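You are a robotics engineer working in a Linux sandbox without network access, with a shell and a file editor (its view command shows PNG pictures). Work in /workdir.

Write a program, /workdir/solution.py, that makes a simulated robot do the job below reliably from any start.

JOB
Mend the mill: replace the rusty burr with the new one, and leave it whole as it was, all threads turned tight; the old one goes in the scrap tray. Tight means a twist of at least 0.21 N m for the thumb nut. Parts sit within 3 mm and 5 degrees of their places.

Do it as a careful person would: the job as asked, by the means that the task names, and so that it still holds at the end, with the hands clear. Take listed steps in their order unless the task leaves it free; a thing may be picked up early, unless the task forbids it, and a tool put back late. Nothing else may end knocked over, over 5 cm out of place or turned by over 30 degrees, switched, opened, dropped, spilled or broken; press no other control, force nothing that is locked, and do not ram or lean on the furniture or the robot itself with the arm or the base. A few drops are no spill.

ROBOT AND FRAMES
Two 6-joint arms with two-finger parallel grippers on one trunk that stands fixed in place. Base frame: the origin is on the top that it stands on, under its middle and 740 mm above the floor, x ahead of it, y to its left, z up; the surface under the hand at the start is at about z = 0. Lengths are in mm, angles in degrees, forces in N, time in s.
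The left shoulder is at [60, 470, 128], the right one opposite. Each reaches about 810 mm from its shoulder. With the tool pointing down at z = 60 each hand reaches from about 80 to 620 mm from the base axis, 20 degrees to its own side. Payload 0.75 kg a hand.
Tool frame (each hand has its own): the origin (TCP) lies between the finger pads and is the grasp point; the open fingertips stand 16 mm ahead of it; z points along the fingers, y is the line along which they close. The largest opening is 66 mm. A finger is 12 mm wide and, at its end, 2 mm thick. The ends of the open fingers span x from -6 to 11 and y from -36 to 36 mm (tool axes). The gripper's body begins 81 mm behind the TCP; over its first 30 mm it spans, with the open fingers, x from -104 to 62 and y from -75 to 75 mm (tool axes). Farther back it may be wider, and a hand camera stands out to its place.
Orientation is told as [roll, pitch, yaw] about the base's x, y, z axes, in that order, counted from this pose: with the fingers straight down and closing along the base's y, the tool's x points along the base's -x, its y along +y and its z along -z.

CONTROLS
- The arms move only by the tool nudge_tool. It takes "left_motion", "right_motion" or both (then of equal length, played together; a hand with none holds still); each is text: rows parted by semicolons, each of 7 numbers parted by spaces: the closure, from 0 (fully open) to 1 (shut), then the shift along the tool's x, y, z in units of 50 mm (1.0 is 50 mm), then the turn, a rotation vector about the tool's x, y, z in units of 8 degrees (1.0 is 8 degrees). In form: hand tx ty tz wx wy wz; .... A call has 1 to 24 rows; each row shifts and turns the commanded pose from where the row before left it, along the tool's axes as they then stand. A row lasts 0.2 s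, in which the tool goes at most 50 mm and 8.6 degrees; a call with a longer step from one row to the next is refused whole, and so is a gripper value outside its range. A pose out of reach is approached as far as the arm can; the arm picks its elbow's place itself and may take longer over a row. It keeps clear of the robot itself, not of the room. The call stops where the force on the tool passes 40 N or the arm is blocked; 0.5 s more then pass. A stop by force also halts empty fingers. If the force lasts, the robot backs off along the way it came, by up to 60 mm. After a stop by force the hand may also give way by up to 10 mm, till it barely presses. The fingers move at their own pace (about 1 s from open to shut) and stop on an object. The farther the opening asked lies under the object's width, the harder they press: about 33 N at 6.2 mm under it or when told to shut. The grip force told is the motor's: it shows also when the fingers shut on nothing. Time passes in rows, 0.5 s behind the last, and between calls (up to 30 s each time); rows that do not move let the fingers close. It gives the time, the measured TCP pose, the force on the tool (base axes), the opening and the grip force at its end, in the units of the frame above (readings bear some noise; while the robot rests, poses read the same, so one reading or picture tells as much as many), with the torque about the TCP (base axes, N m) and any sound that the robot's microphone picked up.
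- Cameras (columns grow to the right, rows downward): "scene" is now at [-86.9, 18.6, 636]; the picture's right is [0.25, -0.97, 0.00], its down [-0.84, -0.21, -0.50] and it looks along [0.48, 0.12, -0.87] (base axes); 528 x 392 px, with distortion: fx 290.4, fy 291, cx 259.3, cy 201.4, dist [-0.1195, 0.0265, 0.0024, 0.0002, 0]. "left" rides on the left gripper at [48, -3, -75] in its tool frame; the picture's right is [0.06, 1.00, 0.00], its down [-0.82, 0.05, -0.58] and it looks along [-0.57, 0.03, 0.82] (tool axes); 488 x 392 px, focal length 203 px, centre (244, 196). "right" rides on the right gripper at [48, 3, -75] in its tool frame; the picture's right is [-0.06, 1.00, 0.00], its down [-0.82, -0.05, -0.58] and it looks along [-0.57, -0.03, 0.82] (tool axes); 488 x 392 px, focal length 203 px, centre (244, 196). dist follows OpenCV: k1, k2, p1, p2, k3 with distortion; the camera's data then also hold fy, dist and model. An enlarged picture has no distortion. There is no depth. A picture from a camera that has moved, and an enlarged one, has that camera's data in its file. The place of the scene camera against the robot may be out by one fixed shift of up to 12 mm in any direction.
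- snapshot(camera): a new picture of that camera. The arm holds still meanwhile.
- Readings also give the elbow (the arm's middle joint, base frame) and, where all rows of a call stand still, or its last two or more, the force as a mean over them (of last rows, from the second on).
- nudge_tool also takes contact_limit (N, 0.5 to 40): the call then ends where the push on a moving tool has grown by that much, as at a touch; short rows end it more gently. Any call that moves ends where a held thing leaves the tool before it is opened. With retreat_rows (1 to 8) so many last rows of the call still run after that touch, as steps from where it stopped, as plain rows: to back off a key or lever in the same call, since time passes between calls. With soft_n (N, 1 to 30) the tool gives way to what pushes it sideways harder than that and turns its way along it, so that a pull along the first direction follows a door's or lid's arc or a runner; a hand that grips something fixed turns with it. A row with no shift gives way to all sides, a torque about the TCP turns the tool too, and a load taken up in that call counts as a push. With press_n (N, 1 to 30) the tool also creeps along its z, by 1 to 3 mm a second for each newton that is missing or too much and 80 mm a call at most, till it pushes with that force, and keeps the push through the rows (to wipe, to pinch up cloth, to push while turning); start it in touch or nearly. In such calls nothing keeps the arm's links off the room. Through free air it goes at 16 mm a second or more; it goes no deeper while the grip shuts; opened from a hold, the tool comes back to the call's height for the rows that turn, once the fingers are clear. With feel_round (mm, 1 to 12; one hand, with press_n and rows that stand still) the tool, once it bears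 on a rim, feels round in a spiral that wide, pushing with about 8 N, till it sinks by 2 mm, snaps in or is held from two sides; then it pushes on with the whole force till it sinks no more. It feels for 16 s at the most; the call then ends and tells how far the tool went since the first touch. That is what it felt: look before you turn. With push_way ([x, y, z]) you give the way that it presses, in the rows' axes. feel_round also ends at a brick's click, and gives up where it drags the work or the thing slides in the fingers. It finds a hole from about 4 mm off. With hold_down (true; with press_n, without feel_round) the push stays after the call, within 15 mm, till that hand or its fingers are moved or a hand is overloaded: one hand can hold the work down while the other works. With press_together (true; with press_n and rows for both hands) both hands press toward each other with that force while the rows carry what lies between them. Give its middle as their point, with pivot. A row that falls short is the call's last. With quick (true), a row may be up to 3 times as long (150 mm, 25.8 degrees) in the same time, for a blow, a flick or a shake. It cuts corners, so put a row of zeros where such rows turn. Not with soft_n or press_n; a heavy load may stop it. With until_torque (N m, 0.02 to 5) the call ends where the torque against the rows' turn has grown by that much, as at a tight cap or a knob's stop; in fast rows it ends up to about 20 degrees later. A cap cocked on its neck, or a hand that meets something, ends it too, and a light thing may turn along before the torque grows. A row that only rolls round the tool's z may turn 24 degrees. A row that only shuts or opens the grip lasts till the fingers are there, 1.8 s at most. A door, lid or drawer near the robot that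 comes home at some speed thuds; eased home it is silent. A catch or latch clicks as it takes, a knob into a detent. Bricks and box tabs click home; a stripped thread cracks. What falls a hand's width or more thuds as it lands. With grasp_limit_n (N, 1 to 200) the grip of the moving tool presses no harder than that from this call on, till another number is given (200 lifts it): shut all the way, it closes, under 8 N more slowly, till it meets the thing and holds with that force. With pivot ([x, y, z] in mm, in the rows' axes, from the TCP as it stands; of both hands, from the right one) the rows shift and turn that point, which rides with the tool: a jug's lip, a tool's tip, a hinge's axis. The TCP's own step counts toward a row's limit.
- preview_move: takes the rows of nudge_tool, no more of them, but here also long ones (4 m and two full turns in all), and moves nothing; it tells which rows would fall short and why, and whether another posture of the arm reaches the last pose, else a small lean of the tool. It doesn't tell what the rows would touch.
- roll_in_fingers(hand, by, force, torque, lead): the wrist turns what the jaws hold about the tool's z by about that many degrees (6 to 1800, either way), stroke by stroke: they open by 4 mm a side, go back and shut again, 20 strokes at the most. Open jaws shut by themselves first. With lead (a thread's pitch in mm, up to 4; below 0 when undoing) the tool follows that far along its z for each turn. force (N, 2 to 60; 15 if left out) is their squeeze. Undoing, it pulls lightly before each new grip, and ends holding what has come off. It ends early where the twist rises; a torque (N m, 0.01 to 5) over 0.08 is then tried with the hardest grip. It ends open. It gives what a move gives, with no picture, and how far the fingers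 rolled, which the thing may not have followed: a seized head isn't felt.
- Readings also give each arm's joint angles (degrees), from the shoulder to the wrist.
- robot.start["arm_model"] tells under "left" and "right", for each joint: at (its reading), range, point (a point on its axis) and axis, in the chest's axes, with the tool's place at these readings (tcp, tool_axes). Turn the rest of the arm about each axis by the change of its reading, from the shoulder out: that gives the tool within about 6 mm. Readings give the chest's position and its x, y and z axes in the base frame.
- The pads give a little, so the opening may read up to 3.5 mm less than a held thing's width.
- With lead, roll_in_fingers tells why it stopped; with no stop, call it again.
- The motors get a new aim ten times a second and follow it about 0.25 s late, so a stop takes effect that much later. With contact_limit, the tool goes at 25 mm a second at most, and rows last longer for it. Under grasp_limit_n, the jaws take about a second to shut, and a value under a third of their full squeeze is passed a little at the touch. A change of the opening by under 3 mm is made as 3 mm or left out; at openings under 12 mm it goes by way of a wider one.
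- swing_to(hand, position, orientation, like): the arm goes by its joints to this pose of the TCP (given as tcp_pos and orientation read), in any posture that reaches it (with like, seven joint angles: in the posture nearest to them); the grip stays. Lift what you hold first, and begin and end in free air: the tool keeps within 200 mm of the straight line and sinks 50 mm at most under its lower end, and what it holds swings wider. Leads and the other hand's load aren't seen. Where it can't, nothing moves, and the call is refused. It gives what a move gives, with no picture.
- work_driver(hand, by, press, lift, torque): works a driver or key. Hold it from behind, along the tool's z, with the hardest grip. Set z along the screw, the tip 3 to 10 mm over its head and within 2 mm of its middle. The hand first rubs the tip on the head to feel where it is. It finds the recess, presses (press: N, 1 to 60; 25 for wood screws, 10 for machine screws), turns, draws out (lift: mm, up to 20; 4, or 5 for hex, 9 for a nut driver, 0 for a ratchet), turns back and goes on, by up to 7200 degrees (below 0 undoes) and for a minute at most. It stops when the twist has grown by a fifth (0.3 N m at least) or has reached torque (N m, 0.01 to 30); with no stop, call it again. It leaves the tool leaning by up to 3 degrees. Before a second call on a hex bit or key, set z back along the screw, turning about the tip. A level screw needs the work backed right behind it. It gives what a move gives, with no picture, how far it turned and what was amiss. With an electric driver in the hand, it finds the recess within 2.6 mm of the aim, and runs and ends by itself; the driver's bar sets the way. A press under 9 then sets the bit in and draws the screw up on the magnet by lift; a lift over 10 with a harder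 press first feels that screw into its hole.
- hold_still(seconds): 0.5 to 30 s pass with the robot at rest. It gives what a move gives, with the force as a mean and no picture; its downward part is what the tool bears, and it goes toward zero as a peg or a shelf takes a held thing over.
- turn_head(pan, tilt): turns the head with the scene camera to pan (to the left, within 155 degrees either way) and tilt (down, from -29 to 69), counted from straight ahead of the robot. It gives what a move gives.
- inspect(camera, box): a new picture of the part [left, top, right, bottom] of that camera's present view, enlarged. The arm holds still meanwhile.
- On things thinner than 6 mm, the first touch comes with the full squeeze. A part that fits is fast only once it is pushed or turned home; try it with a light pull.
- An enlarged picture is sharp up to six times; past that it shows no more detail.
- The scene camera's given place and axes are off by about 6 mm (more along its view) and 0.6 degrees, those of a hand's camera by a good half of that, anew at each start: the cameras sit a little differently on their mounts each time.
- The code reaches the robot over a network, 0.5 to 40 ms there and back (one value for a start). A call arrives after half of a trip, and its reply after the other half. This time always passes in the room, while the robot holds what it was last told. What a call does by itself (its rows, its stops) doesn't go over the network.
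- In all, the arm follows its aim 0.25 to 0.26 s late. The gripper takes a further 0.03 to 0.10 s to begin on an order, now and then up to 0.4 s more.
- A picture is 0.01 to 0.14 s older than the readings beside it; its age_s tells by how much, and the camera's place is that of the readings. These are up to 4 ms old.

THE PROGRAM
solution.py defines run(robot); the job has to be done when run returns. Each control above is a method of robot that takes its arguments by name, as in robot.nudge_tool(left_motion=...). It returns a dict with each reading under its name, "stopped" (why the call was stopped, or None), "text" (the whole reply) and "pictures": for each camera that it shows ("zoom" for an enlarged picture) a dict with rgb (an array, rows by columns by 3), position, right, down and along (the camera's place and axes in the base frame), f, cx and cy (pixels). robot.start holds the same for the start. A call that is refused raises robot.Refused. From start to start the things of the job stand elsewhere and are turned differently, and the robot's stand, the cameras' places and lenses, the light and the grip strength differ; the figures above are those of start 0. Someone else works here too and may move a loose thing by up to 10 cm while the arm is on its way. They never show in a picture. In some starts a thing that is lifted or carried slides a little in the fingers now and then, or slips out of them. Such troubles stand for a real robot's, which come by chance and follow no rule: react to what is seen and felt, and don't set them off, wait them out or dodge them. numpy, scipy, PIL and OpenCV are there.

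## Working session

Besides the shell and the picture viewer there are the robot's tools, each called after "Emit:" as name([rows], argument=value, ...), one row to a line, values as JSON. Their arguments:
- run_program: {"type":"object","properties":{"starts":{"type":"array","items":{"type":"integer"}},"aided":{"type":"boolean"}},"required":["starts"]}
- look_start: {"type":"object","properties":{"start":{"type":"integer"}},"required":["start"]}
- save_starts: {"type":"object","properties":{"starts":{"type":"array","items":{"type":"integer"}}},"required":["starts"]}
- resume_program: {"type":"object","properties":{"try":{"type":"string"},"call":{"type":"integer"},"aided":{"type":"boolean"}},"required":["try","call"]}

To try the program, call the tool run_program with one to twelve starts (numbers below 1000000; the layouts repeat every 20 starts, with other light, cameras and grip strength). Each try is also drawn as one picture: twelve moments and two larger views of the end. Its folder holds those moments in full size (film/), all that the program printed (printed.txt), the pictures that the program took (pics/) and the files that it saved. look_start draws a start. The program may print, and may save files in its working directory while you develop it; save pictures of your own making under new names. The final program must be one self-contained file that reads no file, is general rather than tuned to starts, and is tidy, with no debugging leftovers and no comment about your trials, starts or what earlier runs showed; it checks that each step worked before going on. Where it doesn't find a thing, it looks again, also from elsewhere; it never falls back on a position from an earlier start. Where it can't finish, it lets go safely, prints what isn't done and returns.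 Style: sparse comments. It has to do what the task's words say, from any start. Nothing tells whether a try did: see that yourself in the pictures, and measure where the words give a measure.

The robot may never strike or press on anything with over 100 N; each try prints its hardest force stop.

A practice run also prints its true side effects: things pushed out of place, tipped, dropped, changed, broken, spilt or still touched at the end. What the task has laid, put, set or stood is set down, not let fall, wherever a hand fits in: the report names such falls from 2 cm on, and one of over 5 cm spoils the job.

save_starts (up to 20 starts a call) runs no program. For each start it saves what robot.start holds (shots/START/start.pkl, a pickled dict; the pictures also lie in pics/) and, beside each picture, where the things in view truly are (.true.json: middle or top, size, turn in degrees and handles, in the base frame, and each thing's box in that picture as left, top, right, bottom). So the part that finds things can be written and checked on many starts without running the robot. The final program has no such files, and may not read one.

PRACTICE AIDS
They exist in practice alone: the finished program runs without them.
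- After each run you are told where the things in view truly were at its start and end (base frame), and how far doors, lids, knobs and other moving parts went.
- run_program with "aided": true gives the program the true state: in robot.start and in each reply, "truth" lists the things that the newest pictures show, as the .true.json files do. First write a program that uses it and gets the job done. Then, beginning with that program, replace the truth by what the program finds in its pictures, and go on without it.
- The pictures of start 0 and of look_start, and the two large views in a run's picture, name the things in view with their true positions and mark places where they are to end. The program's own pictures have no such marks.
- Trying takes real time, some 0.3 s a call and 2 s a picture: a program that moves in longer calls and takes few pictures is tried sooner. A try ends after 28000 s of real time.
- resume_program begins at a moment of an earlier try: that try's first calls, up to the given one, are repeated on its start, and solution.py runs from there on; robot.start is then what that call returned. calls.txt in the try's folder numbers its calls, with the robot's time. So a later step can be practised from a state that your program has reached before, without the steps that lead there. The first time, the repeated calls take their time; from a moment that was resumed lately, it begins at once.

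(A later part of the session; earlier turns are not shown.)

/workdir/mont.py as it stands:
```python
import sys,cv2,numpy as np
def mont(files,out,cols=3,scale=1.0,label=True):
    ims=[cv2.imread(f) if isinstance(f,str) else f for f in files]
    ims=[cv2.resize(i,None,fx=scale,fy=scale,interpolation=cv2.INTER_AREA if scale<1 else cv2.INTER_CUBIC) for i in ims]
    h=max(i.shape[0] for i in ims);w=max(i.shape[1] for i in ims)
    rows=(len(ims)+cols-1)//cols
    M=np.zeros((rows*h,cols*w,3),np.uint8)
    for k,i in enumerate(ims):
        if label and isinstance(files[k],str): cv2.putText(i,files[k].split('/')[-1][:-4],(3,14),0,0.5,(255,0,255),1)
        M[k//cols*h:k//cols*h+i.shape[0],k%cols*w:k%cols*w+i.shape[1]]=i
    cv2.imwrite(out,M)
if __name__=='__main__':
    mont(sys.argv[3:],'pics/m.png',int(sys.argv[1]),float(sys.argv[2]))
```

```bash
cd /workdir && cat src/d_arm.py src/e_table.py; cat t22.py; cat exp/main.py exp/common.py; cat T.sh; cat mkdrop.sh; cat exp/drop_t.py
```

```text
# ---------------------------------------------------------------- arms

WRIST = 200.0


class Chain:
    """Kinematics of one arm, from the model that the robot gives."""

    def __init__(self, start, hand):
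        model = start['arm_model'][hand]
        chest = frame(np.array(start['chest axes'], float).T, start['chest position'])
        self.used = [i for i, axis in enumerate(model['axis']) if np.any(axis)]
        self.at, self.range, point, axis = (np.array(model[k], float)[self.used]
                                            for k in ('at', 'range', 'point', 'axis'))
        # The left arm is a mirror image of the right; its joints are counted like the right one's.
        self.sense = np.where([True, False, False, True, False, True], np.sign(axis[0, 2]), 1)
        self.at, self.range = self.at * self.sense, np.sort(self.range * self.sense[:, None])
        self.point, self.axis = apply(chest, point), unit(axis * self.sense[:, None]) @ chest[:3, :3].T
        axes = Rotation.from_matrix(np.array(model['tool_axes'], float).T).as_matrix()
        self.home = chest @ frame(axes, model['tcp'])

    def forward(self, q):
        """The tool's pose, its Jacobian and the joints' places."""
        T, joints = np.eye(4), []
        for R, axis, point in zip(turn(self.axis * (q - self.at)[:, None]), self.axis, self.point):
            joints.append((T[:3, :3] @ axis, apply(T, point)))
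            T = T @ frame(R, point - R @ point)
        T = T @ self.home
        axis, point = np.array(joints).transpose(1, 0, 2)
        return T, np.c_[np.radians(np.cross(axis, T[:3, 3] - point)), axis].T, point

    def inverse(self, goal, q):
        weight = np.array([1, 1, 1, 4, 4, 4.0])
        for _ in range(40):
            T, J, _ = self.forward(q)
            miss, J = gap(T, goal) * weight, J * weight[:, None]
            if np.abs(miss).max() < 0.01:
                return q
            step = np.linalg.solve(J.T @ J + 0.02 * np.eye(6), J.T @ miss)
            q = q + step * min(1, 20 / np.abs(step).max())
        return None


class Arm:
    """One arm. Poses given to it are true poses; it allows for its joints' offsets, sag and friction."""

    def __init__(self, robot, hand):
        self.robot, self.hand = robot, hand
        self.chain = Chain(robot.start, hand)
        self.shoulder = self.chain.point[1]
        self.offsets, self.base, self.closure, self.views = np.zeros(6), np.eye(4), 0.0, []
        self.lag = np.c_[np.zeros(6), [0.15, 0.42, 0.42, 0.15, 0.25, 0.15]]
        self.doubt = np.tile(np.diag([0.7, 0.08]) ** 2, (6, 1, 1))
        self.fingers = Thing('fingers', None, np.eye(4), self)
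        self.update(robot.start)
        self.rest()
        self.begin_descent()
        self.view = Picture(robot.start['pictures'][hand])
        self.mount = inv(self.read) @ self.view.T

    def update(self, reply):
        self.state = {k: v for k, v in reply.items() if k != 'pictures'}
        R = Rotation.from_euler('xyz', reply[self.hand + '_orientation'], degrees=True).as_matrix()
        self.read = frame(R @ DOWN, reply[self.hand + '_tcp_pos'])
        q = np.array(reply[self.hand + '_joint angles'], float)[self.chain.used] * self.chain.sense
        exact = self.chain.inverse(self.read, q)
        self.q = q if exact is None else exact
        self.true = self.base @ self.chain.forward(self.q + self.offsets)[0]
        self.width = reply[self.hand + '_gripper_width']
        self.fingers.shape = finger_bulk(self.width)
        self.force = np.array(reply[self.hand + '_contact_force'])
        self.twist = float(np.array(reply[self.hand + '_ft_torque']) @ self.read[:3, 2])
        show(self)  #DEV

    def pose(self):
        return self.true

    def rest(self):
        """After a call that chose its own end, the command stands where the arm is."""
        self.aim, self.goal, self.side = self.read, self.true, np.zeros(6)

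    def azimuth(self, p):
        return bearing(p[:2] - self.shoulder[:2])

    def joints_for(self, T, near=None):
        """Joint readings at which the tool is truly at T, or None."""
        T = inv(self.base) @ T
        if near is None:
            near = np.array([self.azimuth(apply(T, [0, 0, -200])), 0, 90, 0, 80, 0])
            near[5] = wrap(near[0] - bearing(T[:3, 1]) + 90)
        q = self.chain.inverse(T, near + self.offsets)
        return None if q is None else q - self.offsets

    def reaches(self, *poses, margin=4):
        """A margin below zero lets the arm come nearer to being stretched out."""
        low = np.maximum(self.chain.range[:, 0] + max(margin, 1), np.array([-180, -180, 22, -85, 8, -180]) + margin)
        high = self.chain.range[:, 1] - max(margin, 1)
        for T in poses:
            q = self.joints_for(T)
            if q is None or (q < low).any() or (q > high).any() or q[3] > 85:
                return False
        return True

    def forearm(self, T):
        joints = apply(self.base, self.chain.forward(self.joints_for(T) + self.offsets)[2])
        return np.linspace(joints[2], joints[4], 14)

    def send(self, aims, **options):
        """Plays a row for each commanded pose; tells whether all of them were played."""
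        rows = []
        for T in aims:
            start, d = self.aim, gap(self.aim, T)
            rolled = norm(np.cross(d[3:], T[:3, 2])) < 0.01
            n = int(max(norm(d[:3]) / 49, norm(d[3:]) / (24.01 if rolled else 8.5))) + 1
            for k in range(n):
                last, self.aim = self.aim, moved(start, d * (k + 1) / n)
                step = inv(last) @ self.aim
                rows.append([self.closure, *step[:3, 3] / 50, *rotvec(step[:3, :3]) / 8])
        for first in range(0, len(rows), 24):
            text = '; '.join(' '.join('%.5f' % v for v in row) for row in rows[first:first + 24])
            try:
                self.update(self.robot.nudge_tool(**{self.hand + '_motion': text}, **options))
            except self.robot.Refused as refusal:
                raise Trouble('a move was refused: %s' % refusal)
            if self.state['stopped']:
                self.rest()
                return False
            if 'out of reach' in self.state['text']:
                self.rest()
                self.aim = self.chain.forward(self.q + self.lag[:, 0])[0]
                self.doubt[:, 0, 0] += 0.5 ** 2
                raise Trouble('the %s arm fell short' % self.hand)
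        return True

    def move(self, *poses, step=35.0, free=True):
        """Goes through the poses on straight lines. A free move also teaches it the joints' lag."""
        aims, last, q, side = [], self.true, self.q, self.side
        for end in poses:
            d = gap(last, end)
            rows = max(norm(d[:3]) / step, norm(d[3:]) / min(5.5, 1 + step / 4))
            n = int(np.ceil(1.5 * rows)) if rows > 1 else 1
            for t in np.arange(1, n + 1) / n:
                ahead = self.joints_for(moved(last, d * t * t * (3 - 2 * t)), q)
                if ahead is None:
                    raise Trouble('a pose is out of reach')
                side, q = np.where(np.abs(ahead - q) > 0.015, np.sign(ahead - q), side), ahead
                aims.append(self.chain.forward(q + self.lag[:, 0] + self.lag[:, 1] * side)[0])
            last = end
        self.goal, self.side = last, side
        self.doubt[:, 0, 0] += 0.03 ** 2 + (0.01 * np.abs(q - self.q).max()) ** 2
        if not self.send(aims + aims[-1:]):
            raise (Slip if 'left the tool' in self.state['stopped'] else Trouble)(self.state['stopped'])
        log('   miss', self.miss(), 'lag', self.lag.T.ravel(), free)  #DEV
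        if norm(self.miss()) > 25:
            raise Trouble('the %s arm did not get there' % self.hand)
        for lag, doubt, way, short in zip(self.lag, self.doubt, side, q - self.q) if free else ():
            h = np.array([1, way])
            gain = doubt @ h / (h @ doubt @ h + 0.07 ** 2)
            lag[:] = np.clip(lag + gain * short, [-3, 0.03], [3, 0.9])
            doubt -= np.outer(gain, h @ doubt)

    def miss(self):
        return gap(self.goal, self.true)

    def arrived(self, within):
        miss = self.miss()
        return max(norm(miss[:2]), abs(miss[2]) / 2, norm(miss[3:])) < within

    def settle(self, T, within=0.8, tries=4, step=10.0):
        """Moves to T and trims till the tool rests that near to it."""
        for _ in range(tries):
            self.move(T, step=step)
            if self.arrived(within):
                break

    def swung(self, T, d):
        """T with the tool shifted sideways by the wrist alone, which has less friction than the arm."""
        shift = T[:3, :3].T @ np.r_[d, -(d @ T[:2, 2]) / min(T[2, 2], -0.5)] * np.degrees(1) / WRIST
        return jog(T, np.array([0, 0, 0, -shift[1], shift[0], 0]), -WRIST)

    def begin_descent(self):
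        self.trim, self.slack = np.zeros(2), None

    def sink(self, T, centre=False):
        """One step of a steady descent. Returns how far the tool is held up beyond its usual lag."""
        drop = self.goal[2, 3] - T[2, 3]
        self.move(self.swung(T, self.trim), step=6, free=False)
        short = self.miss()[2]
        self.slack = np.clip(short, 1, 3.5) if self.slack is None else min(short, self.slack + 0.08 * abs(drop))
        if centre and short - self.slack < 1:
            self.trim = np.clip(self.trim - 0.7 * gap(T, self.true)[:2], -2.5, 2.5)
        return short - self.slack

    def stir(self, radius, rock):
        """Feels round in a spiral. Returns how far the tool is then still held up."""
        T, t = self.goal, np.arange(1, 23) / 22
        circle = np.c_[np.cos(19 * t), np.sin(19 * t)] * radius * (0.25 + 0.75 * t[:, None])
        poses = [self.swung(T, d) @ upright(yaw=a) for d, a in zip(circle, rock * np.sin(28 * t))]
        self.move(*poses, T, step=10, free=False)
        return self.miss()[2] - self.slack

    def roll(self, by, advance=0.0, rate=23.9, **options):
        """Turns about the tool's z while it goes on along it."""
        n, start = int(np.ceil(abs(by) / rate)), self.aim
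        self.goal = self.goal @ upright(0, 0, advance, by)
        return self.send([start @ upright(0, 0, advance * t, by * t) for t in np.arange(1, n + 1) / n], **options)

    def grip(self, width, **options):
        self.closure = float(np.clip(1 - width / 66, 0, 1))
        self.send([self.aim] * 2, **options)

    def feel(self):
        self.update(self.robot.hold_still(seconds=0.5))
        return self.twist

    def look(self, at=None, zoom=1.0):
        T = self.view.T = self.true @ self.mount
        if at is None:
            return Picture(self.robot.snapshot(camera=self.hand)['pictures'][self.hand], T, self.view.white)
        reply = self.robot.inspect(camera=self.hand, box=self.view.box_round(at, zoom))
        return Picture(reply['pictures']['zoom'], T, self.view.white)

    def find_mount(self):
        """Measures where the camera sits from the dark fingers against the light table."""
        pic = self.look(apply(self.true, [0, 0, 0]), 2)
        grey = pic.img.max(2, keepdims=True)
        dark = np.percentile(grey, 15)
        pic.img = np.repeat(np.clip(grey, dark + 35, dark + 150), 3, 2)
        tips, along = Thing('fingertips', finger_edges(self.width), self.true), pic.T[:3, 2]
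        best = (0.0, self.true)
        for depth in range(-12, 13, 3):
            tips.T = moved(self.true, depth * along)
            shift, _ = pic.best_shift(pic.outline([tips]), 35)
            tips.T = moved(tips.T, pic.T[:3, :2] @ shift * 98 / pic.f)
            fit([pic], {tips: [4, 4, 4, 0.3, 0.3, 0.3]}, [tips], widths=(5, 3, 2, 1.2))
            best = max(best, (share(tips), tips.T), key=lambda b: b[0])
        tips.T = best[1]
        note('mount', [pic], [tips], best[0], (inv(best[1]) @ pic.T)[:3, 3])  #DEV
        if best[0] > 0.78:
            self.mount = inv(best[1]) @ pic.T
        return best[0] > 0.78

    def learn(self, seen, information, anchor, height):
        """Adds a view of the anchor, seen at another pose than its own, and fits the joints' offsets anew."""
        known = np.linalg.inv(np.linalg.inv(information) + np.diag([0.5, 0.5, 0.5, 0.15, 0.15, 0.2]) ** 2)
        self.views.append((self.q, inv(self.true) @ seen, np.linalg.cholesky(known).T))
        pivot = upright(z=height)

        def base(v):
            return upright(*anchor[:2, 3] + v[6:8], v[8]) @ upright(yaw=v[9]) @ upright(*-anchor[:2, 3])

        def misses(v):
            out = [v / [1.2, 0.6, 0.8, 2.5, 2, 3, 12, 12, 1.0, 2]]
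            for q, relative, weight in self.views:
                T = base(v) @ self.chain.forward(q + v[:6])[0] @ relative
                out.append(weight @ gap(np.eye(4), inv(anchor @ pivot) @ T @ pivot))
            return np.concatenate(out)

        v = least_squares(misses, np.zeros(10), loss='soft_l1', f_scale=3).x
        self.offsets, self.base = v[:6], base(v)
        self.update(self.state)
        self.goal = self.true
        log('learn', self.hand, v, misses(v)[10:].round(1))  #DEV


class Head:
    """The scene camera."""

    def __init__(self, robot):
        self.robot, self.error = robot, np.eye(4)
        self.view = Picture(robot.start['pictures']['scene'])

    def look(self, at=None, zoom=1.0):
        if at is None:
            pic = self.view = Picture(self.robot.snapshot(camera='scene')['pictures']['scene'])
        else:
            reply = self.robot.inspect(camera='scene', box=self.view.box_round(at, zoom))
            pic = Picture(reply['pictures']['zoom'], None, self.view.white)
        pic.T = self.error @ pic.T
        return pic


# ---------------------------------------------------------------- the table, seen from above

class Map:
    """A picture laid flat at a height: where the table is bare, and what stands out on it."""

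    CELL = 3.0

    def __init__(self, pic, z=0.0):
        self.xy = np.stack(np.meshgrid(np.arange(-200, 700, self.CELL), np.arange(-800, 800, self.CELL),
                                       indexing='ij'), -1)
        uv = pic.project(np.dstack([self.xy, np.full(self.xy.shape[:2], z)])).astype(np.float32)
        self.seen = pic.inside(uv) & (cv2.remap(pic.rgb.max(2), uv, None, cv2.INTER_NEAREST) > 0)
        rgb = cv2.remap(pic.img, uv, None, cv2.INTER_LINEAR)
        self.hue, self.colour, self.light = shades(rgb / white_of(rgb[self.seen]))
        steep = cv2.morphologyEx(self.light, cv2.MORPH_GRADIENT, np.ones((3, 3)))
        self.bare = self.seen & (self.colour < 0.16) & (self.light > 0.5) & (steep < 0.09)
        self.room = self.depth(self.bare)
        self.top = self.depth(self.depth(self.room < 45) < 45 + 150) > 150

    def depth(self, mask):
        """How far each cell lies inside the mask."""
        return np.minimum(cv2.distanceTransform(mask.astype(np.uint8), cv2.DIST_L2, 5), 999) * self.CELL

    def cell(self, p):
        index = np.round((np.asarray(p)[:2] - self.xy[0, 0]) / self.CELL).astype(int)
        return tuple(np.clip(index, 0, np.array(self.seen.shape) - 1))

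    def tinted(self, tint):
        return self.seen & tinted((self.hue, self.colour, self.light), tint)

    def tray(self):
        mask = cv2.morphologyEx(self.tinted(RED).astype(np.uint8), cv2.MORPH_CLOSE, np.ones((5, 5)))
        count, label, stats, _ = cv2.connectedComponentsWithStats(mask)
        for k in np.flatnonzero(stats[:, cv2.CC_STAT_AREA] * self.CELL ** 2 > 7000):
            centre, size, yaw = cv2.minAreaRect(self.xy[label == k].astype(np.float32))
            if abs(max(size) - 122) < 18 and abs(min(size) - 102) < 18:
                return upright(*centre, 0, yaw + 90 * (size[0] < size[1]))
        return None

    def blobs(self, tint, radius):
        """Scores and places, best first, where a patch of that tint and size stands out."""
        mask = self.tinted(tint) & (self.room < 6)
        half = int(2 * radius / self.CELL)
        r = np.hypot(*np.mgrid[-half:half + 1, -half:half + 1]) * self.CELL / radius
        inner, outer = r < 0.9, (r > 1.4) & (r < 2)
        score = cv2.filter2D(mask.astype(np.float32), -1, inner / inner.sum())
        score -= cv2.filter2D((mask | (self.light < 0.3)).astype(np.float32), -1, 1.2 * outer / outer.sum())
        found = []
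        while score.max() > 0.1 and len(found) < 40:
            peak = np.unravel_index(score.argmax(), score.shape)
            found.append((float(score[peak]), self.xy[peak]))
            cv2.circle(score, (int(peak[1]), int(peak[0])), half, 0, -1)
        return found
from lib import *
import lib,re
lib.note=lambda *a,**k:None
def test(run,n):
    r=load('runs/'+run,n); nut=make_parts()[-1]; nut.T=r['poses']['thumb nut']; out=[]
    T0=nut.T
    for flip in (0,180):
        nut.T=T0@upright(z=10.5)@frame(turn([flip,0,0]))@upright(z=-10.5)
        if flip: nut.T=raised(nut.T,0)
        refine(r['P'],{nut:nut.spread(5,5,5,5)},[nut],r['fingers'],(6,4,2.5,1.5,1))
        out.append('%.2f low %.1f'%(r['P'][-1].likeness(nut,r['fingers']),nut.shape.extent(nut.T)[0]))
    print(run,n,out)
for n in (339,340,341,342): test('044_start1022',n)
for d in sorted(glob.glob('runs/044_*')+glob.glob('runs/039_*')):
    m=re.search(r'NOTE (\d+) locate thumb',open(d+'/log.txt').read())
    if m: test(d[5:],int(m[1]))
_run=run
def run(robot):
    if 'STATE' in globals():
        j=restore(robot); j.mend(); j.finish()
    else: _run(Spy(robot))
#!/bin/bash
# events of a run
grep "TROUBLE\|bears\|seated\|recognise\|inspect\|stopped in\|stopped:" $1/log.txt | grep -v "torque grew" | sed 's/\s\+/ /g; s/\[ /[/g' | cut -c1-${2:-150}
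#!/bin/bash
# mkdrop.sh run step "PLAN"
(echo "SEED=${4:-1}; PLAN=$3; FIRST=\"$5\""; cat exp/drop_t.py) > exp/drop.py; python3 build.py exp/drop.py $1 $2
def run(robot):
    j=restore(robot); rng=np.random.default_rng(SEED)
    todo=list(PLAN); state=dict(part=next((p for p in j.parts if p.name==globals().get('FIRST')),None),n=0)
    def step():
        part=state['part']
        held=[p for p in j.parts if p.on in j.arms]; lost=[p for p in j.parts if p.lost]
        j.part=None; state['n']+=1
        if state['n']>14:
            log('RESULT gave up',part.name); state['part']=None; state['n']=0
            if part.lost: j.parts.remove(part)
            todo[:]=[t for t in todo if t[0]!=part.name]
            return True
        if held:
            p=held[0]; arm=p.on
            if (p.balked and not (todo and todo[0][1]>125 and state['n']<4)) or not todo or todo[0][0]!=p.name:
                j.part=p
                if not p.balked: log('RESULT ok',p.name,state['n']); state['part']=None; state['n']=0
                j.lay_aside(arm,p); return True
            if part is p and state['n']>2: log('RESULT ok',p.name,state['n'])
            _,lean,h=todo.pop(0)
            p.lean=0; opts=[]
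            for k in range(3000):
                xy=rng.uniform([120,-450],[460,450]); xy[1]=abs(xy[1])*np.sign(arm.shoulder[1])
                room=min([j.map.room[j.map.cell(xy)]]+[norm(xy-apply(o.pose(),o.centre)[:2])-o.radius for o in j.parts if o.on is None and o is not p])
                if room<48: continue
                T=hand_at([*xy,h],arm.azimuth(xy)+rng.uniform(-150,150),rng.uniform(-70,70))
                opts.append((abs(tilt(T@p.T)-lean),T))
            for _,T in sorted(opts,key=lambda o:o[0]):
                N=hand_at([*T[:2,3],max(h,60)+60],bearing(T[:3,1])-90,0)
                if j.clearance(T,66,p)>15 and arm.reaches(T,N,raised(N,70),moved(T,gap(T,N)/2)) and all(t.shape.distance(apply(inv(t.pose()),arm.forearm(T)))>70 for t in j.on_mill()+j.fixed[:1]): break
            j.travel(arm,N); arm.move(T,step=25); lean=tilt(p.pose())
            p.put_on(None); arm.grip(66); arm.feel(); p.lost=True
            arm.move(raised(arm.true,25),N)
            log('DROPPED',p.name,lean,h); state['part']=p; state['n']=0
        elif lost: j.search(lost[0]); tlog(lost[0])
        elif part is not None: j.fetch(part)
        elif todo: state['part']=next(p for p in j.parts if p.name==todo[0][0]); state['n']=0
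        else: return False
        return True
    j.step=None; del j.step; Job.step=lambda s: step()
    j.mend(); j.finish()
```

```bash
cd /workdir && cat src/dev.py | head -80; cat lib.py; grep -n "TROUBLE\|CHECKPOINT\|touch\|locate\|recognise" runs/044_start1019/log.txt | sed 's/\s\+/ /g; s/\[ /[/g' | cut -c1-170 | tail -45
```

```text
import pickle, base64, time, zlib
np.set_printoptions(precision=2, suppress=True, linewidth=220)
DEV = dict(n=0, calls=0, truth=None, save=True, t0=time.time())
def log(*a):
    with open('log.txt', 'a') as f:
        f.write('[%d] ' % DEV['calls'] + ' '.join(('%.2f' % x) if isinstance(x, (float, np.floating)) else str(x) for x in a) + '\n')
def show(arm):
    r, h = arm.state, arm.hand
    log('   .', h[0], r['time_s'], arm.true[:3, 3], np.array(r[h + '_orientation']), 'F', arm.force, 'tw %.2f' % arm.twist, 'w', arm.width, r[h + '_gripper_force'], *[l[:230] for l in r['text'].split('\n') if l and not l.startswith(('left_', 'right_', 'chest', 'head', 'time', 'left joints', 'right joints'))])
def overlay(pic, things, others=()):
    im = pic.rgb[:, :, ::-1].copy()
    if things:
        for row in pic.outline(things, others):
            u, v = np.round(row[4:6]).astype(int)
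            im[v:v + 2, u:u + 2] = [(255, 0, 255), (0, 255, 0), (255, 255, 0), (0, 0, 255), (255, 0, 0), (0, 128, 255), (255, 255, 255), (128, 0, 255)][int(row[0]) % 8]
    return im
def note(tag, pics, things, *a, others=()):
    DEV['n'] += 1
    log('NOTE', DEV['n'], tag, *a)
    if not DEV['save']: return
    for k, pic in enumerate(pics):
        cv2.imwrite('n%03d_%d_%s.jpg' % (DEV['n'], k, tag.replace(' ', '_')), overlay(pic, things, others))
    rec = dict(tag=tag, pics=[dict(jpg=cv2.imencode('.jpg', p.rgb, [1, 96])[1], f=p.f, c=p.c, T=p.T, white=p.white) for p in pics], things=[(t.name, t.pose()) for t in things], others=[(t.name, t.pose()) for t in others],
               width=[(t.on.width, t.pose()) for t in others if t.name == 'fingers'], truth=DEV['truth'])
    pickle.dump(rec, open('n%03d.pkl' % DEV['n'], 'wb'))
def truth(name):
    for t in DEV['truth'] or []:
        if t['name'] == name: return t
def tlog(*things):
    for th in things:
        t = truth({'hopper': 'bean hopper', 'crank': 'mill crank', 'mill': 'coffee mill'}.get(th.name, th.name))
        if t: log('TRUTH', th.name, t['centre'], t['yaw'], t['tilt'], 'mill', (truth('coffee mill') or {}).get('centre'))
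class Spy:
    def __init__(s, robot, start=None):
        s.robot, s.start, s.Refused = robot, start or robot.start, robot.Refused
        DEV['truth'] = robot.start.get('truth')
    def __getattr__(s, name):
        def call(**kw):
            r = getattr(s.robot, name)(**kw)
            DEV['calls'] += 1
            if r.get('truth'): DEV['truth'] = r['truth']
            return r
        return call
class Pk(pickle.Pickler):
    def persistent_id(s, o):
        if isinstance(o, Spy): return 'robot'
        if isinstance(o, type) and o.__name__ in globals() and globals()[o.__name__] is o: return 'cls ' + o.__name__
        if o is ANY_YAW: return 'cls ANY_YAW'
        if isinstance(o, Shape):
            for k, v in globals().items():
                if v is o: return 'cls ' + k
def checkpoint(job, tag):
    import io
    for v in [a.view for a in job.arms] + [job.head.view]: v.maps = {}; v.img = None
    m = job.map
    if m is not None: m.hue = m.colour = m.light = None; m.xy = m.xy.astype(np.float32)
    b = io.BytesIO(); Pk(b).dump((job, DEV['calls'], DEV['n']))
    open('ck_%s.bin' % tag.replace(' ', '_'), 'wb').write(zlib.compress(b.getvalue(), 1))
    if DEV.get('start') is None:
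        DEV['start'] = 1; pickle.dump(job.robot.start, open('start.pkl', 'wb'))
    log('CHECKPOINT', tag, 'real %.0f' % (time.time() - DEV['t0']))
def restore(robot):
    import io
    start, blob = pickle.loads(zlib.decompress(base64.b64decode(STATE)))
    spy = Spy(robot, start)
    class U(pickle.Unpickler):
        def persistent_load(s, pid): return spy if pid == 'robot' else globals()[pid[4:]]
    job, DEV['calls'], DEV['n'] = U(io.BytesIO(zlib.decompress(blob))).load()
    for v in [a.view for a in job.arms] + [job.head.view]: v.white = white_of(v.rgb.reshape(-1, 3).astype(np.float32))
    return job
import glob,pickle,cv2,numpy as np,os
_src=''.join(open(p).read() for p in sorted(glob.glob('/workdir/src/[a-z]_*.py')))
exec(compile(_src,'src','exec'))
exec(open('/workdir/src/dev.py').read())
def log(*a): print(*a)
from mont import mont
def load(run,n):
    if '/' not in str(run): run=glob.glob('/workdir/runs/%03d_*'%int(run))[0]
    r=pickle.load(open('%s/n%03d.pkl'%(run,n),'rb')); pics=[]
    for p in r['pics']:
        T=p['T']; pic=Picture(dict(rgb=cv2.imdecode(p['jpg'],1),f=p['f'],cx=p['c'][0]+.5,cy=p['c'][1]+.5,right=T[:3,0],down=T[:3,1],along=T[:3,2],position=T[:3,3]),T); pics.append(pic)
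    st=pickle.load(open(run+'/start.pkl','rb'))['pictures']
    for p,pic in zip(r['pics'],pics):
        cam='scene' if pic.w>500 else ['left','right'][int(np.argmin([norm(w[1][:3,3]-pic.T[:3,3]) for w in sorted(r['width'],key=lambda w:-w[1][1,3])]))]
        pic.white=p.get('white',white_of(st[cam]['rgb'].reshape(-1,3).astype(np.float32)))
    r['P']=pics; r['poses']=dict(r['things']+r['others'])
    r['fingers']=[Thing('fingers',finger_bulk(w[0]),w[1]) if isinstance(w,tuple) else Thing('fingers',finger_bulk(w),r['poses']['fingers']) for w in r['width']]
    return r
def bundle(build,x0,sig,widths=(4,2.5,1.5,1,1)):
    """build(x)-> list of (pics,things,others)"""
    names=list(x0); x=np.array([x0[n] for n in names],float); xs=x.copy(); prior=np.diag([sig[n]**-2. for n in names])
    def pts(x,masks=None):
        out=[];ms=[];k=0
        for pics,things,others in build(dict(zip(names,x))):
            for pic in pics:
                S=[]
                for t in things:
                    T=t.pose(); eye=apply(inv(T),pic.T[:3,3])
                    if masks is None: sc=pic.f/max(norm(eye-[0,0,t.shape.mid]),60)
                    else: sc=masks[k][1]
                    E=t.shape.edges(eye,sc); P=apply(T,E[:,:3]); uv=pic.project(P)
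                    if masks is None:
                        m=pic.inside(uv)
                        for o in list(things)+list(others):
                            Io=inv(o.pose()); m&=~o.shape.hides(apply(Io,pic.T[:3,3]),apply(Io,P))
                        ms.append((m,sc,uv))
                    else:
                        m=masks[k][0]
                        if len(m)!=len(uv): uv=masks[k][2]; E=np.zeros((len(m),6))
                    k+=1
                    al=unit(pic.project(apply(T,E[:,:3]+.1*E[:,3:]))-uv)
                    S.append(np.c_[np.zeros((len(uv),4)),uv,al[:,1],-al[:,0]][m])
                out.append((pic,np.vstack(S)))
        return out,ms
    for w in widths:
        V,ms=pts(x); S=np.vstack([s for _,s in V])
        met=[p.edges_across(s,int(3*w+2)) for p,s in V if len(s)]; at,st=(np.vstack([m[k] for m in met]) for k in (0,1))
        J=np.array([((np.vstack([s for _,s in pts(x+e,ms)[0]])[:,4:6]-S[:,4:6])*S[:,6:8]).sum(1) for e in 1e-4*np.eye(len(x))]).T/1e-4
        J[np.abs(J)>200]=0
        d=np.zeros(len(at))
        for _ in range(6):
            like=st*np.exp(-.5*((at-d[:,None])/w)**2); tot=like.sum(1)+1e-9; W=J.T*tot/(tot+.15)/(4*w*w); H=W@J+prior
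            step=np.linalg.solve(H,W@((like*at).sum(1)/tot-d)-prior@(x-xs)); x=x+step; d=d+J@step
    sd=np.sqrt(np.diag(np.linalg.inv(H)))
    print('match',like.max(1).mean())
    return dict(zip(names,x)),dict(zip(names,sd))
def posevars(x0,sig,name,spread):
    for k,s in enumerate(spread):
        if s: x0[name+'.%d'%k]=0; sig[name+'.%d'%k]=s
def posed(x,name,T,mid): return jog(T,np.array([x.get(name+'.%d'%k,0) for k in range(6)]),mid)
def box_lines(lo,hi):
    out=[]
    for ax in range(3):
        o=[k for k in range(3) if k!=ax]
        for a in (lo,hi):
            for b in (lo,hi):
                p=np.zeros(3);q=np.zeros(3);p[ax]=lo[ax];q[ax]=hi[ax];p[o[0]]=q[o[0]]=a[o[0]];p[o[1]]=q[o[1]]=b[o[1]]; out.append((p,q))
    return out
def ck(run,tag):
    import io
    if '/' not in str(run): run=glob.glob('/workdir/runs/%03d_*'%int(run))[0]
    class R: start=pickle.load(open(run+'/start.pkl','rb')); Refused=Exception
    class U(pickle.Unpickler):
        def persistent_load(s,pid): return R if pid=='robot' else globals()[pid[4:]]
    return U(io.BytesIO(zlib.decompress(open(run+'/ck_%s.bin'%tag,'rb').read()))).load()[0]
895:[530] NOTE 99 recognise crank 0.60 [466.8 131.58 0.51] 12.01 [(-0.3, 92), (0.6, 12), (0.09, 89), (-0.01, 96), (0.48, 73), (0.54, 71), (0.0, 90), (0.6, 12)]
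896:[530] CHECKPOINT step530 real 1023
897:[530] TROUBLE Awkward the crank is out of reach crank
905:[530] CHECKPOINT step530 real 1023
910:[535] NOTE 101 recognise crank 0.43 [47. 12.62 4.05] 5.27 [(0.36, 175), (0.43, 94), (0.41, 94), (0.39, 92), (0.39, 85), (0.33, 103), (0.29, 89), (0.43, 5)]
911:[536] NOTE 102 recognise crank 0.51 [564.03 742.9 34.96] 177.98 [(np.float64(0.18), 81), (np.float64(0.2), 95), (np.float64(0.23), 88), (np.float64(0.22), 82), (0.51,
912:[537] NOTE 103 recognise crank 0.51 [433.23 -68.35 16.53] 96.76 [(np.float64(0.4), 79), (0.27, 175), (0.51, 97), (0.44, 4), (0.43, 88), (0.23, 87), (0.47, 88), (0.44,
913:[538] NOTE 104 recognise crank 0.44 [47.39 12.66 4.33] 5.73 [(0.35, 89), (0.23, 178), (0.42, 95), (0.18, 89), (0.37, 86), (0.19, 91), (0.32, 94), (0.44, 6)]
914:[541] NOTE 105 recognise crank 0.47 [36.3 31.89 2.25] 6.88 [(0.39, 88), (0.33, 83), (0.35, 82), (np.float64(0.3), 88), (0.37, 90), (0.4, 87), (np.float64(0.33), 96), 
915:[542] NOTE 106 recognise crank 0.43 [594.08 777.81 2.14] 3.07 [(np.float64(0.39), 102), (np.float64(0.4), 96), (0.3, 93), (np.float64(0.43), 3), (0.31, 177), (np.floa
916:[543] NOTE 107 recognise crank 0.42 [731.23 780.6 41.56] 174.96 [(0.34, 91), (0.4, 178), (0.36, 88), (0.42, 175), (0.32, 86), (0.35, 177), (0.38, 174), (np.float64(0.
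917:[546] NOTE 108 recognise crank 0.53 [-68.16 104.99 13.4 ] 84.35 [(0.52, 81), (0.5, 101), (np.float64(0.29), 90), (0.53, 84), (np.float64(0.24), 93), (np.float64(0.34)
918:[547] NOTE 109 recognise crank 0.58 [7.86 41.85 12.65] 80.05 [(0.58, 80), (np.float64(0.24), 93), (0.53, 96), (0.52, 99), (0.52, 83), (np.float64(0.36), 87), (0.24, 8
919:[548] NOTE 110 recognise crank 0.25 [623.34 -834.38 3.14] 2.92 [(0.25, 3), (0.0, 176), (np.float64(0.16), 87), (0.19, 179), (0.22, 88), (0.23, 85), (0.22, 177), (0.25
920:[548] CHECKPOINT step548 real 1070
924:[552] NOTE 111 locate crank 0.22 [34.16 37.15 7.58] 74.71
925:[552] NOTE 112 recognise crank 0.42 [-44.62 -36.55 2.44] 2.19 [(0.33, 91), (0.39, 90), (np.float64(0.24), 77), (0.31, 92), (0.24, 83), (np.float64(0.23), 77), (0.33, 
926:[552] TROUBLE Awkward the crank is not where it was crank
934:[552] CHECKPOINT step552 real 1081
940:[558] NOTE 114 recognise crank 0.41 [-65.43 103.06 11.85] 84.18 [(0.41, 83), (0.41, 84), (0.37, 98), (0.39, 98), (np.float64(0.21), 91), (np.float64(0.32), 89), (0.32
941:[559] NOTE 115 recognise crank 0.44 [-26.25 82.34 2.34] 3.39 [(np.float64(0.25), 94), (0.41, 96), (0.43, 85), (0.41, 83), (0.4, 101), (np.float64(0.38), 87), (np.floa
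942:[560] NOTE 116 recognise crank 0.61 [429.79 -22.25 35.15] 162.59 [(np.float64(-0.12), 85), (0.57, 10), (0.61, 163), (np.float64(0.25), 84), (np.float64(0.36), 85), (0
943:[561] NOTE 117 recognise crank 0.68 [235.9 -209.51 3.26] 8.32 [(np.float64(-0.15), 86), (0.06, 96), (0.55, 175), (0.26, 169), (0.08, 92), (0.01, 175), (0.68, 8), (0.6
944:[561] CHECKPOINT step561 real 1106
948:[565] NOTE 118 locate crank 0.41 [233.76 -205.53 -6.39] 13.76
949:[565] NOTE 119 recognise crank 0.62 [237.89 -211.23 14.34] 87.60 [(0.62, 88), (0.46, 99), (0.42, 100), (0.51, 174), (0.45, 95), (0.46, 90), (0.42, 95), (0.43, 3)]
950:[566] NOTE 120 locate crank 0.63 [238.03 -210.98 14.6 ] 87.52
951:[566] TROUBLE Awkward the crank needs another grip crank
959:[566] CHECKPOINT step566 real 1118
966:[572] NOTE 121 locate crank 0.61 [236.15 -209.5 7.95] 72.37
967:[572] TROUBLE Awkward the crank needs another grip crank
975:[572] CHECKPOINT step572 real 1130
980:[577] NOTE 122 locate crank 0.80 [235.34 -208.61 9.52] 72.90
981:[577] TROUBLE Awkward the crank needs another grip crank
989:[577] CHECKPOINT step577 real 1144
994:[582] NOTE 123 locate crank 0.68 [235.27 -208.48 8.4 ] 69.61
995:[582] TROUBLE Awkward the crank needs another grip crank
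1003:[582] CHECKPOINT step582 real 1158
1011:[589] NOTE 124 locate crank 0.84 [235.07 -209.7 11.1 ] 72.08
1014:[592] NOTE 125 locate crank 0.85 [234.97 -209.91 11.33] 72.45
1025:[597] touch crank 13.78 [-9.6 -9.4 29.5] [-2.37 5.86 13.28 2.39 -1.2 -1.08]
1028:[598] TROUBLE Awkward something is in the way of the fingers at the crank crank
1036:[598] CHECKPOINT step598 real 1191
1045:[606] NOTE 126 locate crank 0.80 [235.04 -208.5 9.37] 71.82
1046:[606] TROUBLE Awkward the crank needs another grip crank
```

```bash
cd /workdir && sed -n 1003,1036p runs/044_start1019/log.txt | sed 's/\s\+/ /g; s/\[ /[/g' | cut -c1-200; python3 mont.py 3 0.8 runs/044_start1019/n124_0* runs/044_start1019/n125_0* runs/044_start1019/n125_1* runs/044_start1019/n117* runs/044_start1019/n118_0* runs/044_start1019/n122_0*; sed -n 1,225p src/a_geom.py | grep -n "def \|class " | tr '\n' ';' | cut -c1-1500
```

```text
[582] CHECKPOINT step582 real 1158
[583] . l 901.10 [275.61 351.24 289.79] [-4.3 -9.7 -3.4] F [4.3 -2.2 2. ] tw 0.01 w 43.00 0.00
[584] . l 903.50 [287.7 471.4 299.82] [-1. -1.8 2. ] F [-3.2 0. -3.1] tw 0.03 w 43.00 0.10
[584] miss [-2.21 1.27 -0.18 -1.13 -0.15 0.41] lag [0.29 -0.15 0.35 -0.15 -0.82 -0.03 0.11 0.74 0.33 0.06 0.21 0.11] True
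[585] . r 909.00 [259.89 -264.55 263.42] [-10.4 14.8 85.2] F [-3.6 -4.6 -3.4] tw 0.03 w 43.90 0.10
[586] . r 914.40 [235.89 -109.38 109.06] [0.7 26.7 153.5] F [0.3 0.8 2.3] tw 0.00 w 43.90 0.10
[587] . r 915.50 [235.6 -108.08 77.71] [0.4 26.4 154. ] F [0.2 0.5 3.2] tw -0.01 w 43.90 0.00
[587] miss [-4.93 6.61 3.99 0.79 -1.3 0.79] lag [1.43 -0.06 -0.43 -0.84 0.07 1.23 0.14 0.46 0.42 0.05 0.37 0.03] True
[589] NOTE 124 locate crank 0.84 [235.07 -209.7 11.1 ] 72.08
[590] . r 916.70 [237.63 -117.65 73.7 ] [2.7 28.3 154.2] F [-0.5 -1.2 2.2] tw 0.03 w 43.90 0.00
[590] miss [-1.27 -2.58 -1.06 -0.67 0.07 -0.03] lag [0.04 0.08 -0.01 0.18 0.1 0.03 0.14 0.46 0.42 0.05 0.37 0.03] True
[592] NOTE 125 locate crank 0.85 [234.97 -209.91 11.33] 72.45
[593] . r 919.10 [246.88 -118.4 36.57] [1.8 28.1 153.5] F [-1.4 -0.5 8.5] tw 0.10 w 43.90 0.20
[593] miss [0.04 2.22 2.34 0.72 -0.21 -0.36] lag [-0.02 0.07 -0.18 0.18 -0.1 0.03 0.15 0.46 0.42 0.05 0.28 0.03] True
[594] . r 920.10 [247.2 -118.33 36.56] [1.7 28.3 153.4] F [0.5 5.2 6.3] tw 0.22 w 43.90 0.00
[594] miss [0.35 2.3 2.33 0.7 -0.43 -0.42] lag [-0.05 0.21 -0.02 0.15 -0.06 -0.26 0.16 0.46 0.42 0.05 0.28 0.03] True
[595] . r 921.00 [247.2 -118.43 36.56] [1.7 28.3 153.5] F [0.1 2.8 9.4] tw 0.32 w 43.90 0.00
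[595] miss [0.35 2.2 2.33 0.7 -0.43 -0.32] lag [-0.1 0.28 0.09 0.22 -0.04 -0.59 0.16 0.46 0.42 0.05 0.28 0.14] True
[596] . r 922.00 [247.31 -118.44 36.66] [1.7 28.4 153.5] F [-0.6 1.4 10. ] tw 0.29 w 43.90 0.00
[596] miss [0.46 2.19 2.42 0.65 -0.52 -0.32] lag [-0.14 0.37 0.17 0.31 -0.01 -0.82 0.16 0.46 0.42 0.08 0.29 0.2 ] True
[597] . r 923.70 [247.18 -116.71 33.91] [-0.4 28.1 151.8] F [-9.6 -9.4 29.5] tw 0.63 w 43.90 0.10
[597] miss [-2.37 5.86 13.28 2.39 -1.2 -1.08] lag [-0.19 0.44 0.25 0.41 0.01 -1.06 0.16 0.46 0.42 0.11 0.29 0.24] True
[597] touch crank 13.78 [-9.6 -9.4 29.5] [-2.37 5.86 13.28 2.39 -1.2 -1.08]
[598] . r 925.20 [242.75 -123.05 48.23] [5.6 28.6 156.6] F [1.1 0. -5. ] tw -0.03 w 43.90 0.00
[598] miss [0.93 -6.04 -11.25 -2.46 0.94 1.05] lag [-0.45 1.12 0.37 0.48 -0.12 -1.83 0.17 0.46 0.42 0.09 0.34 0.04] True
[598] TROUBLE Awkward something is in the way of the fingers at the crank crank
[598] TRUTH rusty burr [340.0, -172.0, 18.0] -169.00 0 mill [296.0, 18.0, 99.0]
[598] TRUTH new burr [296.0, 18.0, 111.0] 26.00 0 mill [296.0, 18.0, 99.0]
[598] TRUTH ring burr [295.0, 18.0, 110.0] -103.00 0 mill [296.0, 18.0, 99.0]
[598] TRUTH hopper [294.0, 19.0, 145.0] -102.00 0 mill [296.0, 18.0, 99.0]
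[598] TRUTH crank [238.0, -167.0, 14.0] 60.00 72 mill [296.0, 18.0, 99.0]
[598] TRUTH thumb nut [80.0, 110.0, 8.0] 160.00 0 mill [296.0, 18.0, 99.0]
[598] TRUTH mill [296.0, 18.0, 99.0] -102.00 0 mill [296.0, 18.0, 99.0]
[598] CHECKPOINT step598 real 1191
13:class Trouble(Exception):;17:class Slip(Trouble):;21:class Stuck(Trouble):;25:class Awkward(Trouble):;29:class Astray(Trouble):;35:def frame(R=None, p=(0, 0, 0)):;43:def inv(T):;47:def apply(T, P):;51:def turn(v):;55:def rotvec(R):;59:def unit(v):;64:def norm(v):;68:def wrap(angle):;72:def bearing(v):;76:def upright(x=0.0, y=0.0, z=0.0, yaw=0.0):;80:def tilt(T):;84:def hand_at(p, yaw, pitch=0.0):;89:def gap(A, B):;94:def moved(T, d):;99:def raised(T, dz):;103:def erect(T, height=0.0):;108:def jog(T, d, height=0.0):;114:class Shape:;117:    def __init__(self, profile=(), boxes=(), circles=(), sides=(), lines=(), rods=(), mid=0.0, from_below=()):;122:    def edges(self, eye, scale):;126:        def line(a, b):;150:    def hides(self, eye, P):;176:    def distance(self, P):;184:    def extent(self, T):;191:def corners(box):;195:def slab(half, z0, z1, r):;205:def square(half, z, half_y=None):;210:def finger_edges(width):;219:def finger_bulk(width):;Traceback (most recent call last):
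  File "/workdir/mont.py", line 13, in <module>
    mont(sys.argv[3:],'pics/m.png',int(sys.argv[1]),float(sys.argv[2]))
    ~~~~^^^^^^^^^^^^^^^^^^^^^^^^^^^^^^^^^^^^^^^^^^^^^^^^^^^^^^^^^^^^^^^
  File "/workdir/mont.py", line 4, in mont
    ims=[cv2.resize(i,None,fx=scale,fy=scale,interpolation=cv2.INTER_AREA if scale<1 else cv2.INTER_CUBIC) for i in ims]
         ~~~~~~~~~~^^^^^^^^^^^^^^^^^^^^^^^^^^^^^^^^^^^^^^^^^^^^^^^^^^^^^^^^^^^^^^^^^^^^^^^^^^^^^^^^^^^^^^^
cv2.error: OpenCV(4.12.0) /io/opencv/modules/imgproc/src/resize.cpp:4208: error: (-215:Assertion failed) !ssize.empty() in function 'resize'
```

View /workdir/pics/m.png

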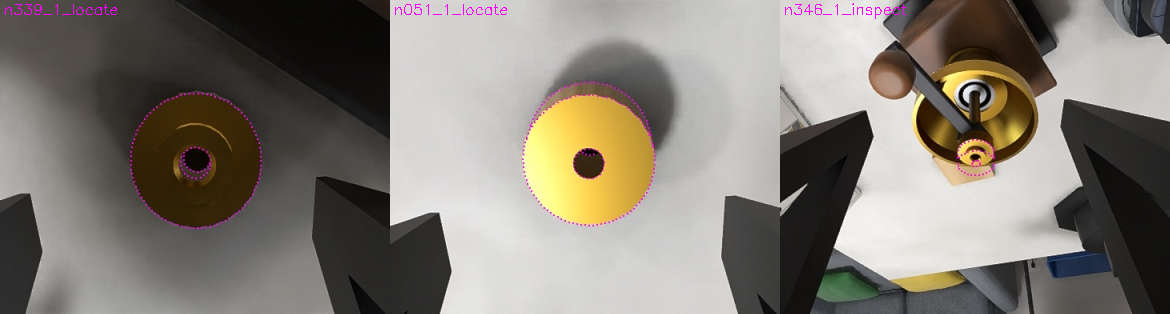

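```bash
cd /workdir && R=runs/044_start1019; python3 mont.py 3 0.8 $R/n124_0*.jpg $R/n125_0*.jpg $R/n125_1*.jpg $R/n117*.jpg $R/n118_0*.jpg $R/n122_0*.jpg; sed -n 76,225p src/a_geom.py
```

```text
def upright(x=0.0, y=0.0, z=0.0, yaw=0.0):
    return frame(turn([0, 0, yaw]), [x, y, z])


def tilt(T):
    return float(np.degrees(np.arccos(np.clip(T[2, 2], -1, 1))))


def hand_at(p, yaw, pitch=0.0):
    """Tool pose with the fingers down, leaning forward along the yaw by pitch."""
    return frame(turn([0, 0, yaw]) @ turn([0, -pitch, 0]) @ DOWN, p)


def gap(A, B):
    """Shift and turn from A to B, in the outer frame's axes."""
    return np.r_[B[:3, 3] - A[:3, 3], rotvec(B[:3, :3] @ A[:3, :3].T)]


def moved(T, d):
    d = np.r_[d, np.zeros(6 - len(d))]
    return frame(turn(d[3:]) @ T[:3, :3], T[:3, 3] + d[:3])


def raised(T, dz):
    return moved(T, [0, 0, dz])


def erect(T, height=0.0):
    """T set upright about the point at that height on its z."""
    return upright(*apply(T, [0, 0, height]) - [0, 0, height], bearing(T[:3, 0]))


def jog(T, d, height=0.0):
    """T shifted and turned in its own axes, about the point at that height on its z."""
    R, pivot = turn(d[3:]), np.array([0, 0, height])
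    return T @ frame(R, d[:3] + pivot - R @ pivot)


class Shape:
    """A body as a turned profile and boxes, with the edges that show in a picture."""

    def __init__(self, profile=(), boxes=(), circles=(), sides=(), lines=(), rods=(), mid=0.0, from_below=()):
        self.profile, self.boxes, self.mid = profile, boxes, mid
        self.circles, self.sides, self.lines, self.rods = circles, sides, lines, rods
        self.from_below = from_below or circles

    def edges(self, eye, scale):
        """Rows of point and tangent, about five pixels apart."""
        out = [np.zeros((0, 6))]

        def line(a, b):
            n = int(np.clip(norm(b - a) * scale / 5, 2, 80))
            out.append(np.c_[a + (np.arange(n)[:, None] + 0.5) / n * (b - a), np.tile(unit(b - a), (n, 1))])

        for r, z, *centre in self.circles if eye[2] > 0 else self.from_below:
            n = int(np.clip(2 * np.pi * r * scale / 5, 16, 200))
            c, s = np.cos(np.arange(n) * 2 * np.pi / n), np.sin(np.arange(n) * 2 * np.pi / n)
            out.append(np.c_[r * c + sum(centre), r * s, np.full(n, z), -s, c, np.zeros(n)])
        for r0, z0, r1, z1, *centre in self.sides:
            axis = np.array([sum(centre), 0.0])
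            q = (r0 + (r1 - r0) * (eye[2] - z0) / (z1 - z0)) / max(norm(eye[:2] - axis), 1e-6)
            for sign in (-1, 1) if abs(q) < 0.98 else ():
                a = np.radians(bearing(eye[:2] - axis)) + sign * np.arccos(q)
                u = np.array([np.cos(a), np.sin(a)])
                line(np.r_[axis + r0 * u, z0], np.r_[axis + r1 * u, z1])
        for a, b in self.lines:
            line(np.array(a, float), np.array(b, float))
        for a, b, r, n1, n2 in self.rods:
            n = unit(np.cross(b - a, a - eye))
            n *= np.sign(n @ (n1 + n2))
            if min(n @ n1, n @ n2) > 0:
                line(a + r * n, b + r * n)
        return np.vstack(out)

    def hides(self, eye, P):
        d = P - eye
        end = 1 - 1.2 / np.linalg.norm(d, axis=1)
        d = np.where(np.abs(d) < 1e-9, 1e-9, d)
        hit = np.zeros(len(P), bool)
        for (r0, z0), (r1, z1) in zip(self.profile[:-1], self.profile[1:]):
            if z0 == z1:
                t = (z0 - eye[2]) / d[:, 2]
                r = np.hypot(eye[0] + t * d[:, 0], eye[1] + t * d[:, 1])
                hit |= (t > 0) & (t < end) & (r > min(r0, r1)) & (r < max(r0, r1))
                continue
            slope = (r1 - r0) / (z1 - z0)
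            r = r0 + slope * (eye[2] - z0)
            a = d[:, 0] ** 2 + d[:, 1] ** 2 - (slope * d[:, 2]) ** 2 + 1e-12
            b = d[:, :2] @ eye[:2] - slope * d[:, 2] * r
            disc = b * b - a * (eye[:2] @ eye[:2] - r * r)
            for sign in (-1, 1):
                t = (-b + sign * np.sqrt(np.abs(disc))) / a
                z = eye[2] + t * d[:, 2]
                hit |= (disc > 0) & (t > 0) & (t < end) & (z > min(z0, z1)) & (z < max(z0, z1))
        for low, high in self.boxes:
            ta, tb = (np.array(low) - eye) / d, (np.array(high) - eye) / d
            t0, t1 = np.minimum(ta, tb).max(1), np.maximum(ta, tb).min(1)
            hit |= (t0 < t1) & (t0 > 0) & (t0 < end)
        return hit

    def distance(self, P):
        """How near the nearest of the points comes to the body."""
        out = [np.maximum(np.array(low) - P, P - high).max(1) for low, high in self.boxes]
        if self.profile:
            r, z = np.array(self.profile).T
            out.append(np.max([np.hypot(P[:, 0], P[:, 1]) - r.max(), z.min() - P[:, 2], P[:, 2] - z.max()], 0))
        return float(np.min(out))

    def extent(self, T):
        """The lowest and the highest z of the body at that pose."""
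        z = [apply(T, corners(box))[:, 2] for box in self.boxes]
        z += [T[2, 3] + T[2, 2] * h + np.array([-r, r]) * norm(T[2, :2]) for r, h in self.profile]
        return float(np.concatenate(z).min()), float(np.concatenate(z).max())


def corners(box):
    return np.array(list(product(*zip(*box))), float)


def slab(half, z0, z1, r):
    """The rounded long edges of a square plate."""
    rods, h = [], half - r
    for k in range(4):
        R = turn([0, 0, 90 * k])
        for z, up in ((z1 - r, 1), (z0 + r, -1)):
            rods.append((R @ [h, 3 - h, z], R @ [h, h - 3, z], r, R[:, 0], np.array([0, 0, up])))
    return rods


def square(half, z, half_y=None):
    c = [(sx * half, sy * (half_y or half), z) for sx, sy in ((1, 1), (-1, 1), (-1, -1), (1, -1))]
    return list(zip(c, c[1:] + c[:1]))


def finger_edges(width):
    lines = []
    for side in (-1, 1):
        a, b, c, d, e = ([x, side * (width / 2 - 0.13 + y), z] for x, y, z in
                         ((14.3, 15.9, -15), (8.9, 1.5, 15), (8.9, 0, 15), (-1.1, 0, 15), (-19.4, 5.2, -35)))
        lines += [(a, b), (c, d), (d, e)]
    return Shape(lines=lines)


def finger_bulk(width):
    boxes, y = [], width / 2 - 0.8
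    for x0, x1, thick, z0, z1 in ((-5, 11.5, 7.5, 6, 16), (-9, 13.5, 13, -4, 6), (-13, 15, 18, -15, -4),
                                  (-21, 19, 28, -35, -15), (-32, 24, 50, -70, -35)):
        boxes += [((x0, y, z0), (x1, y + thick, z1)), ((x0, -y - thick, z0), (x1, -y, z1))]
    return Shape(boxes=boxes)
```

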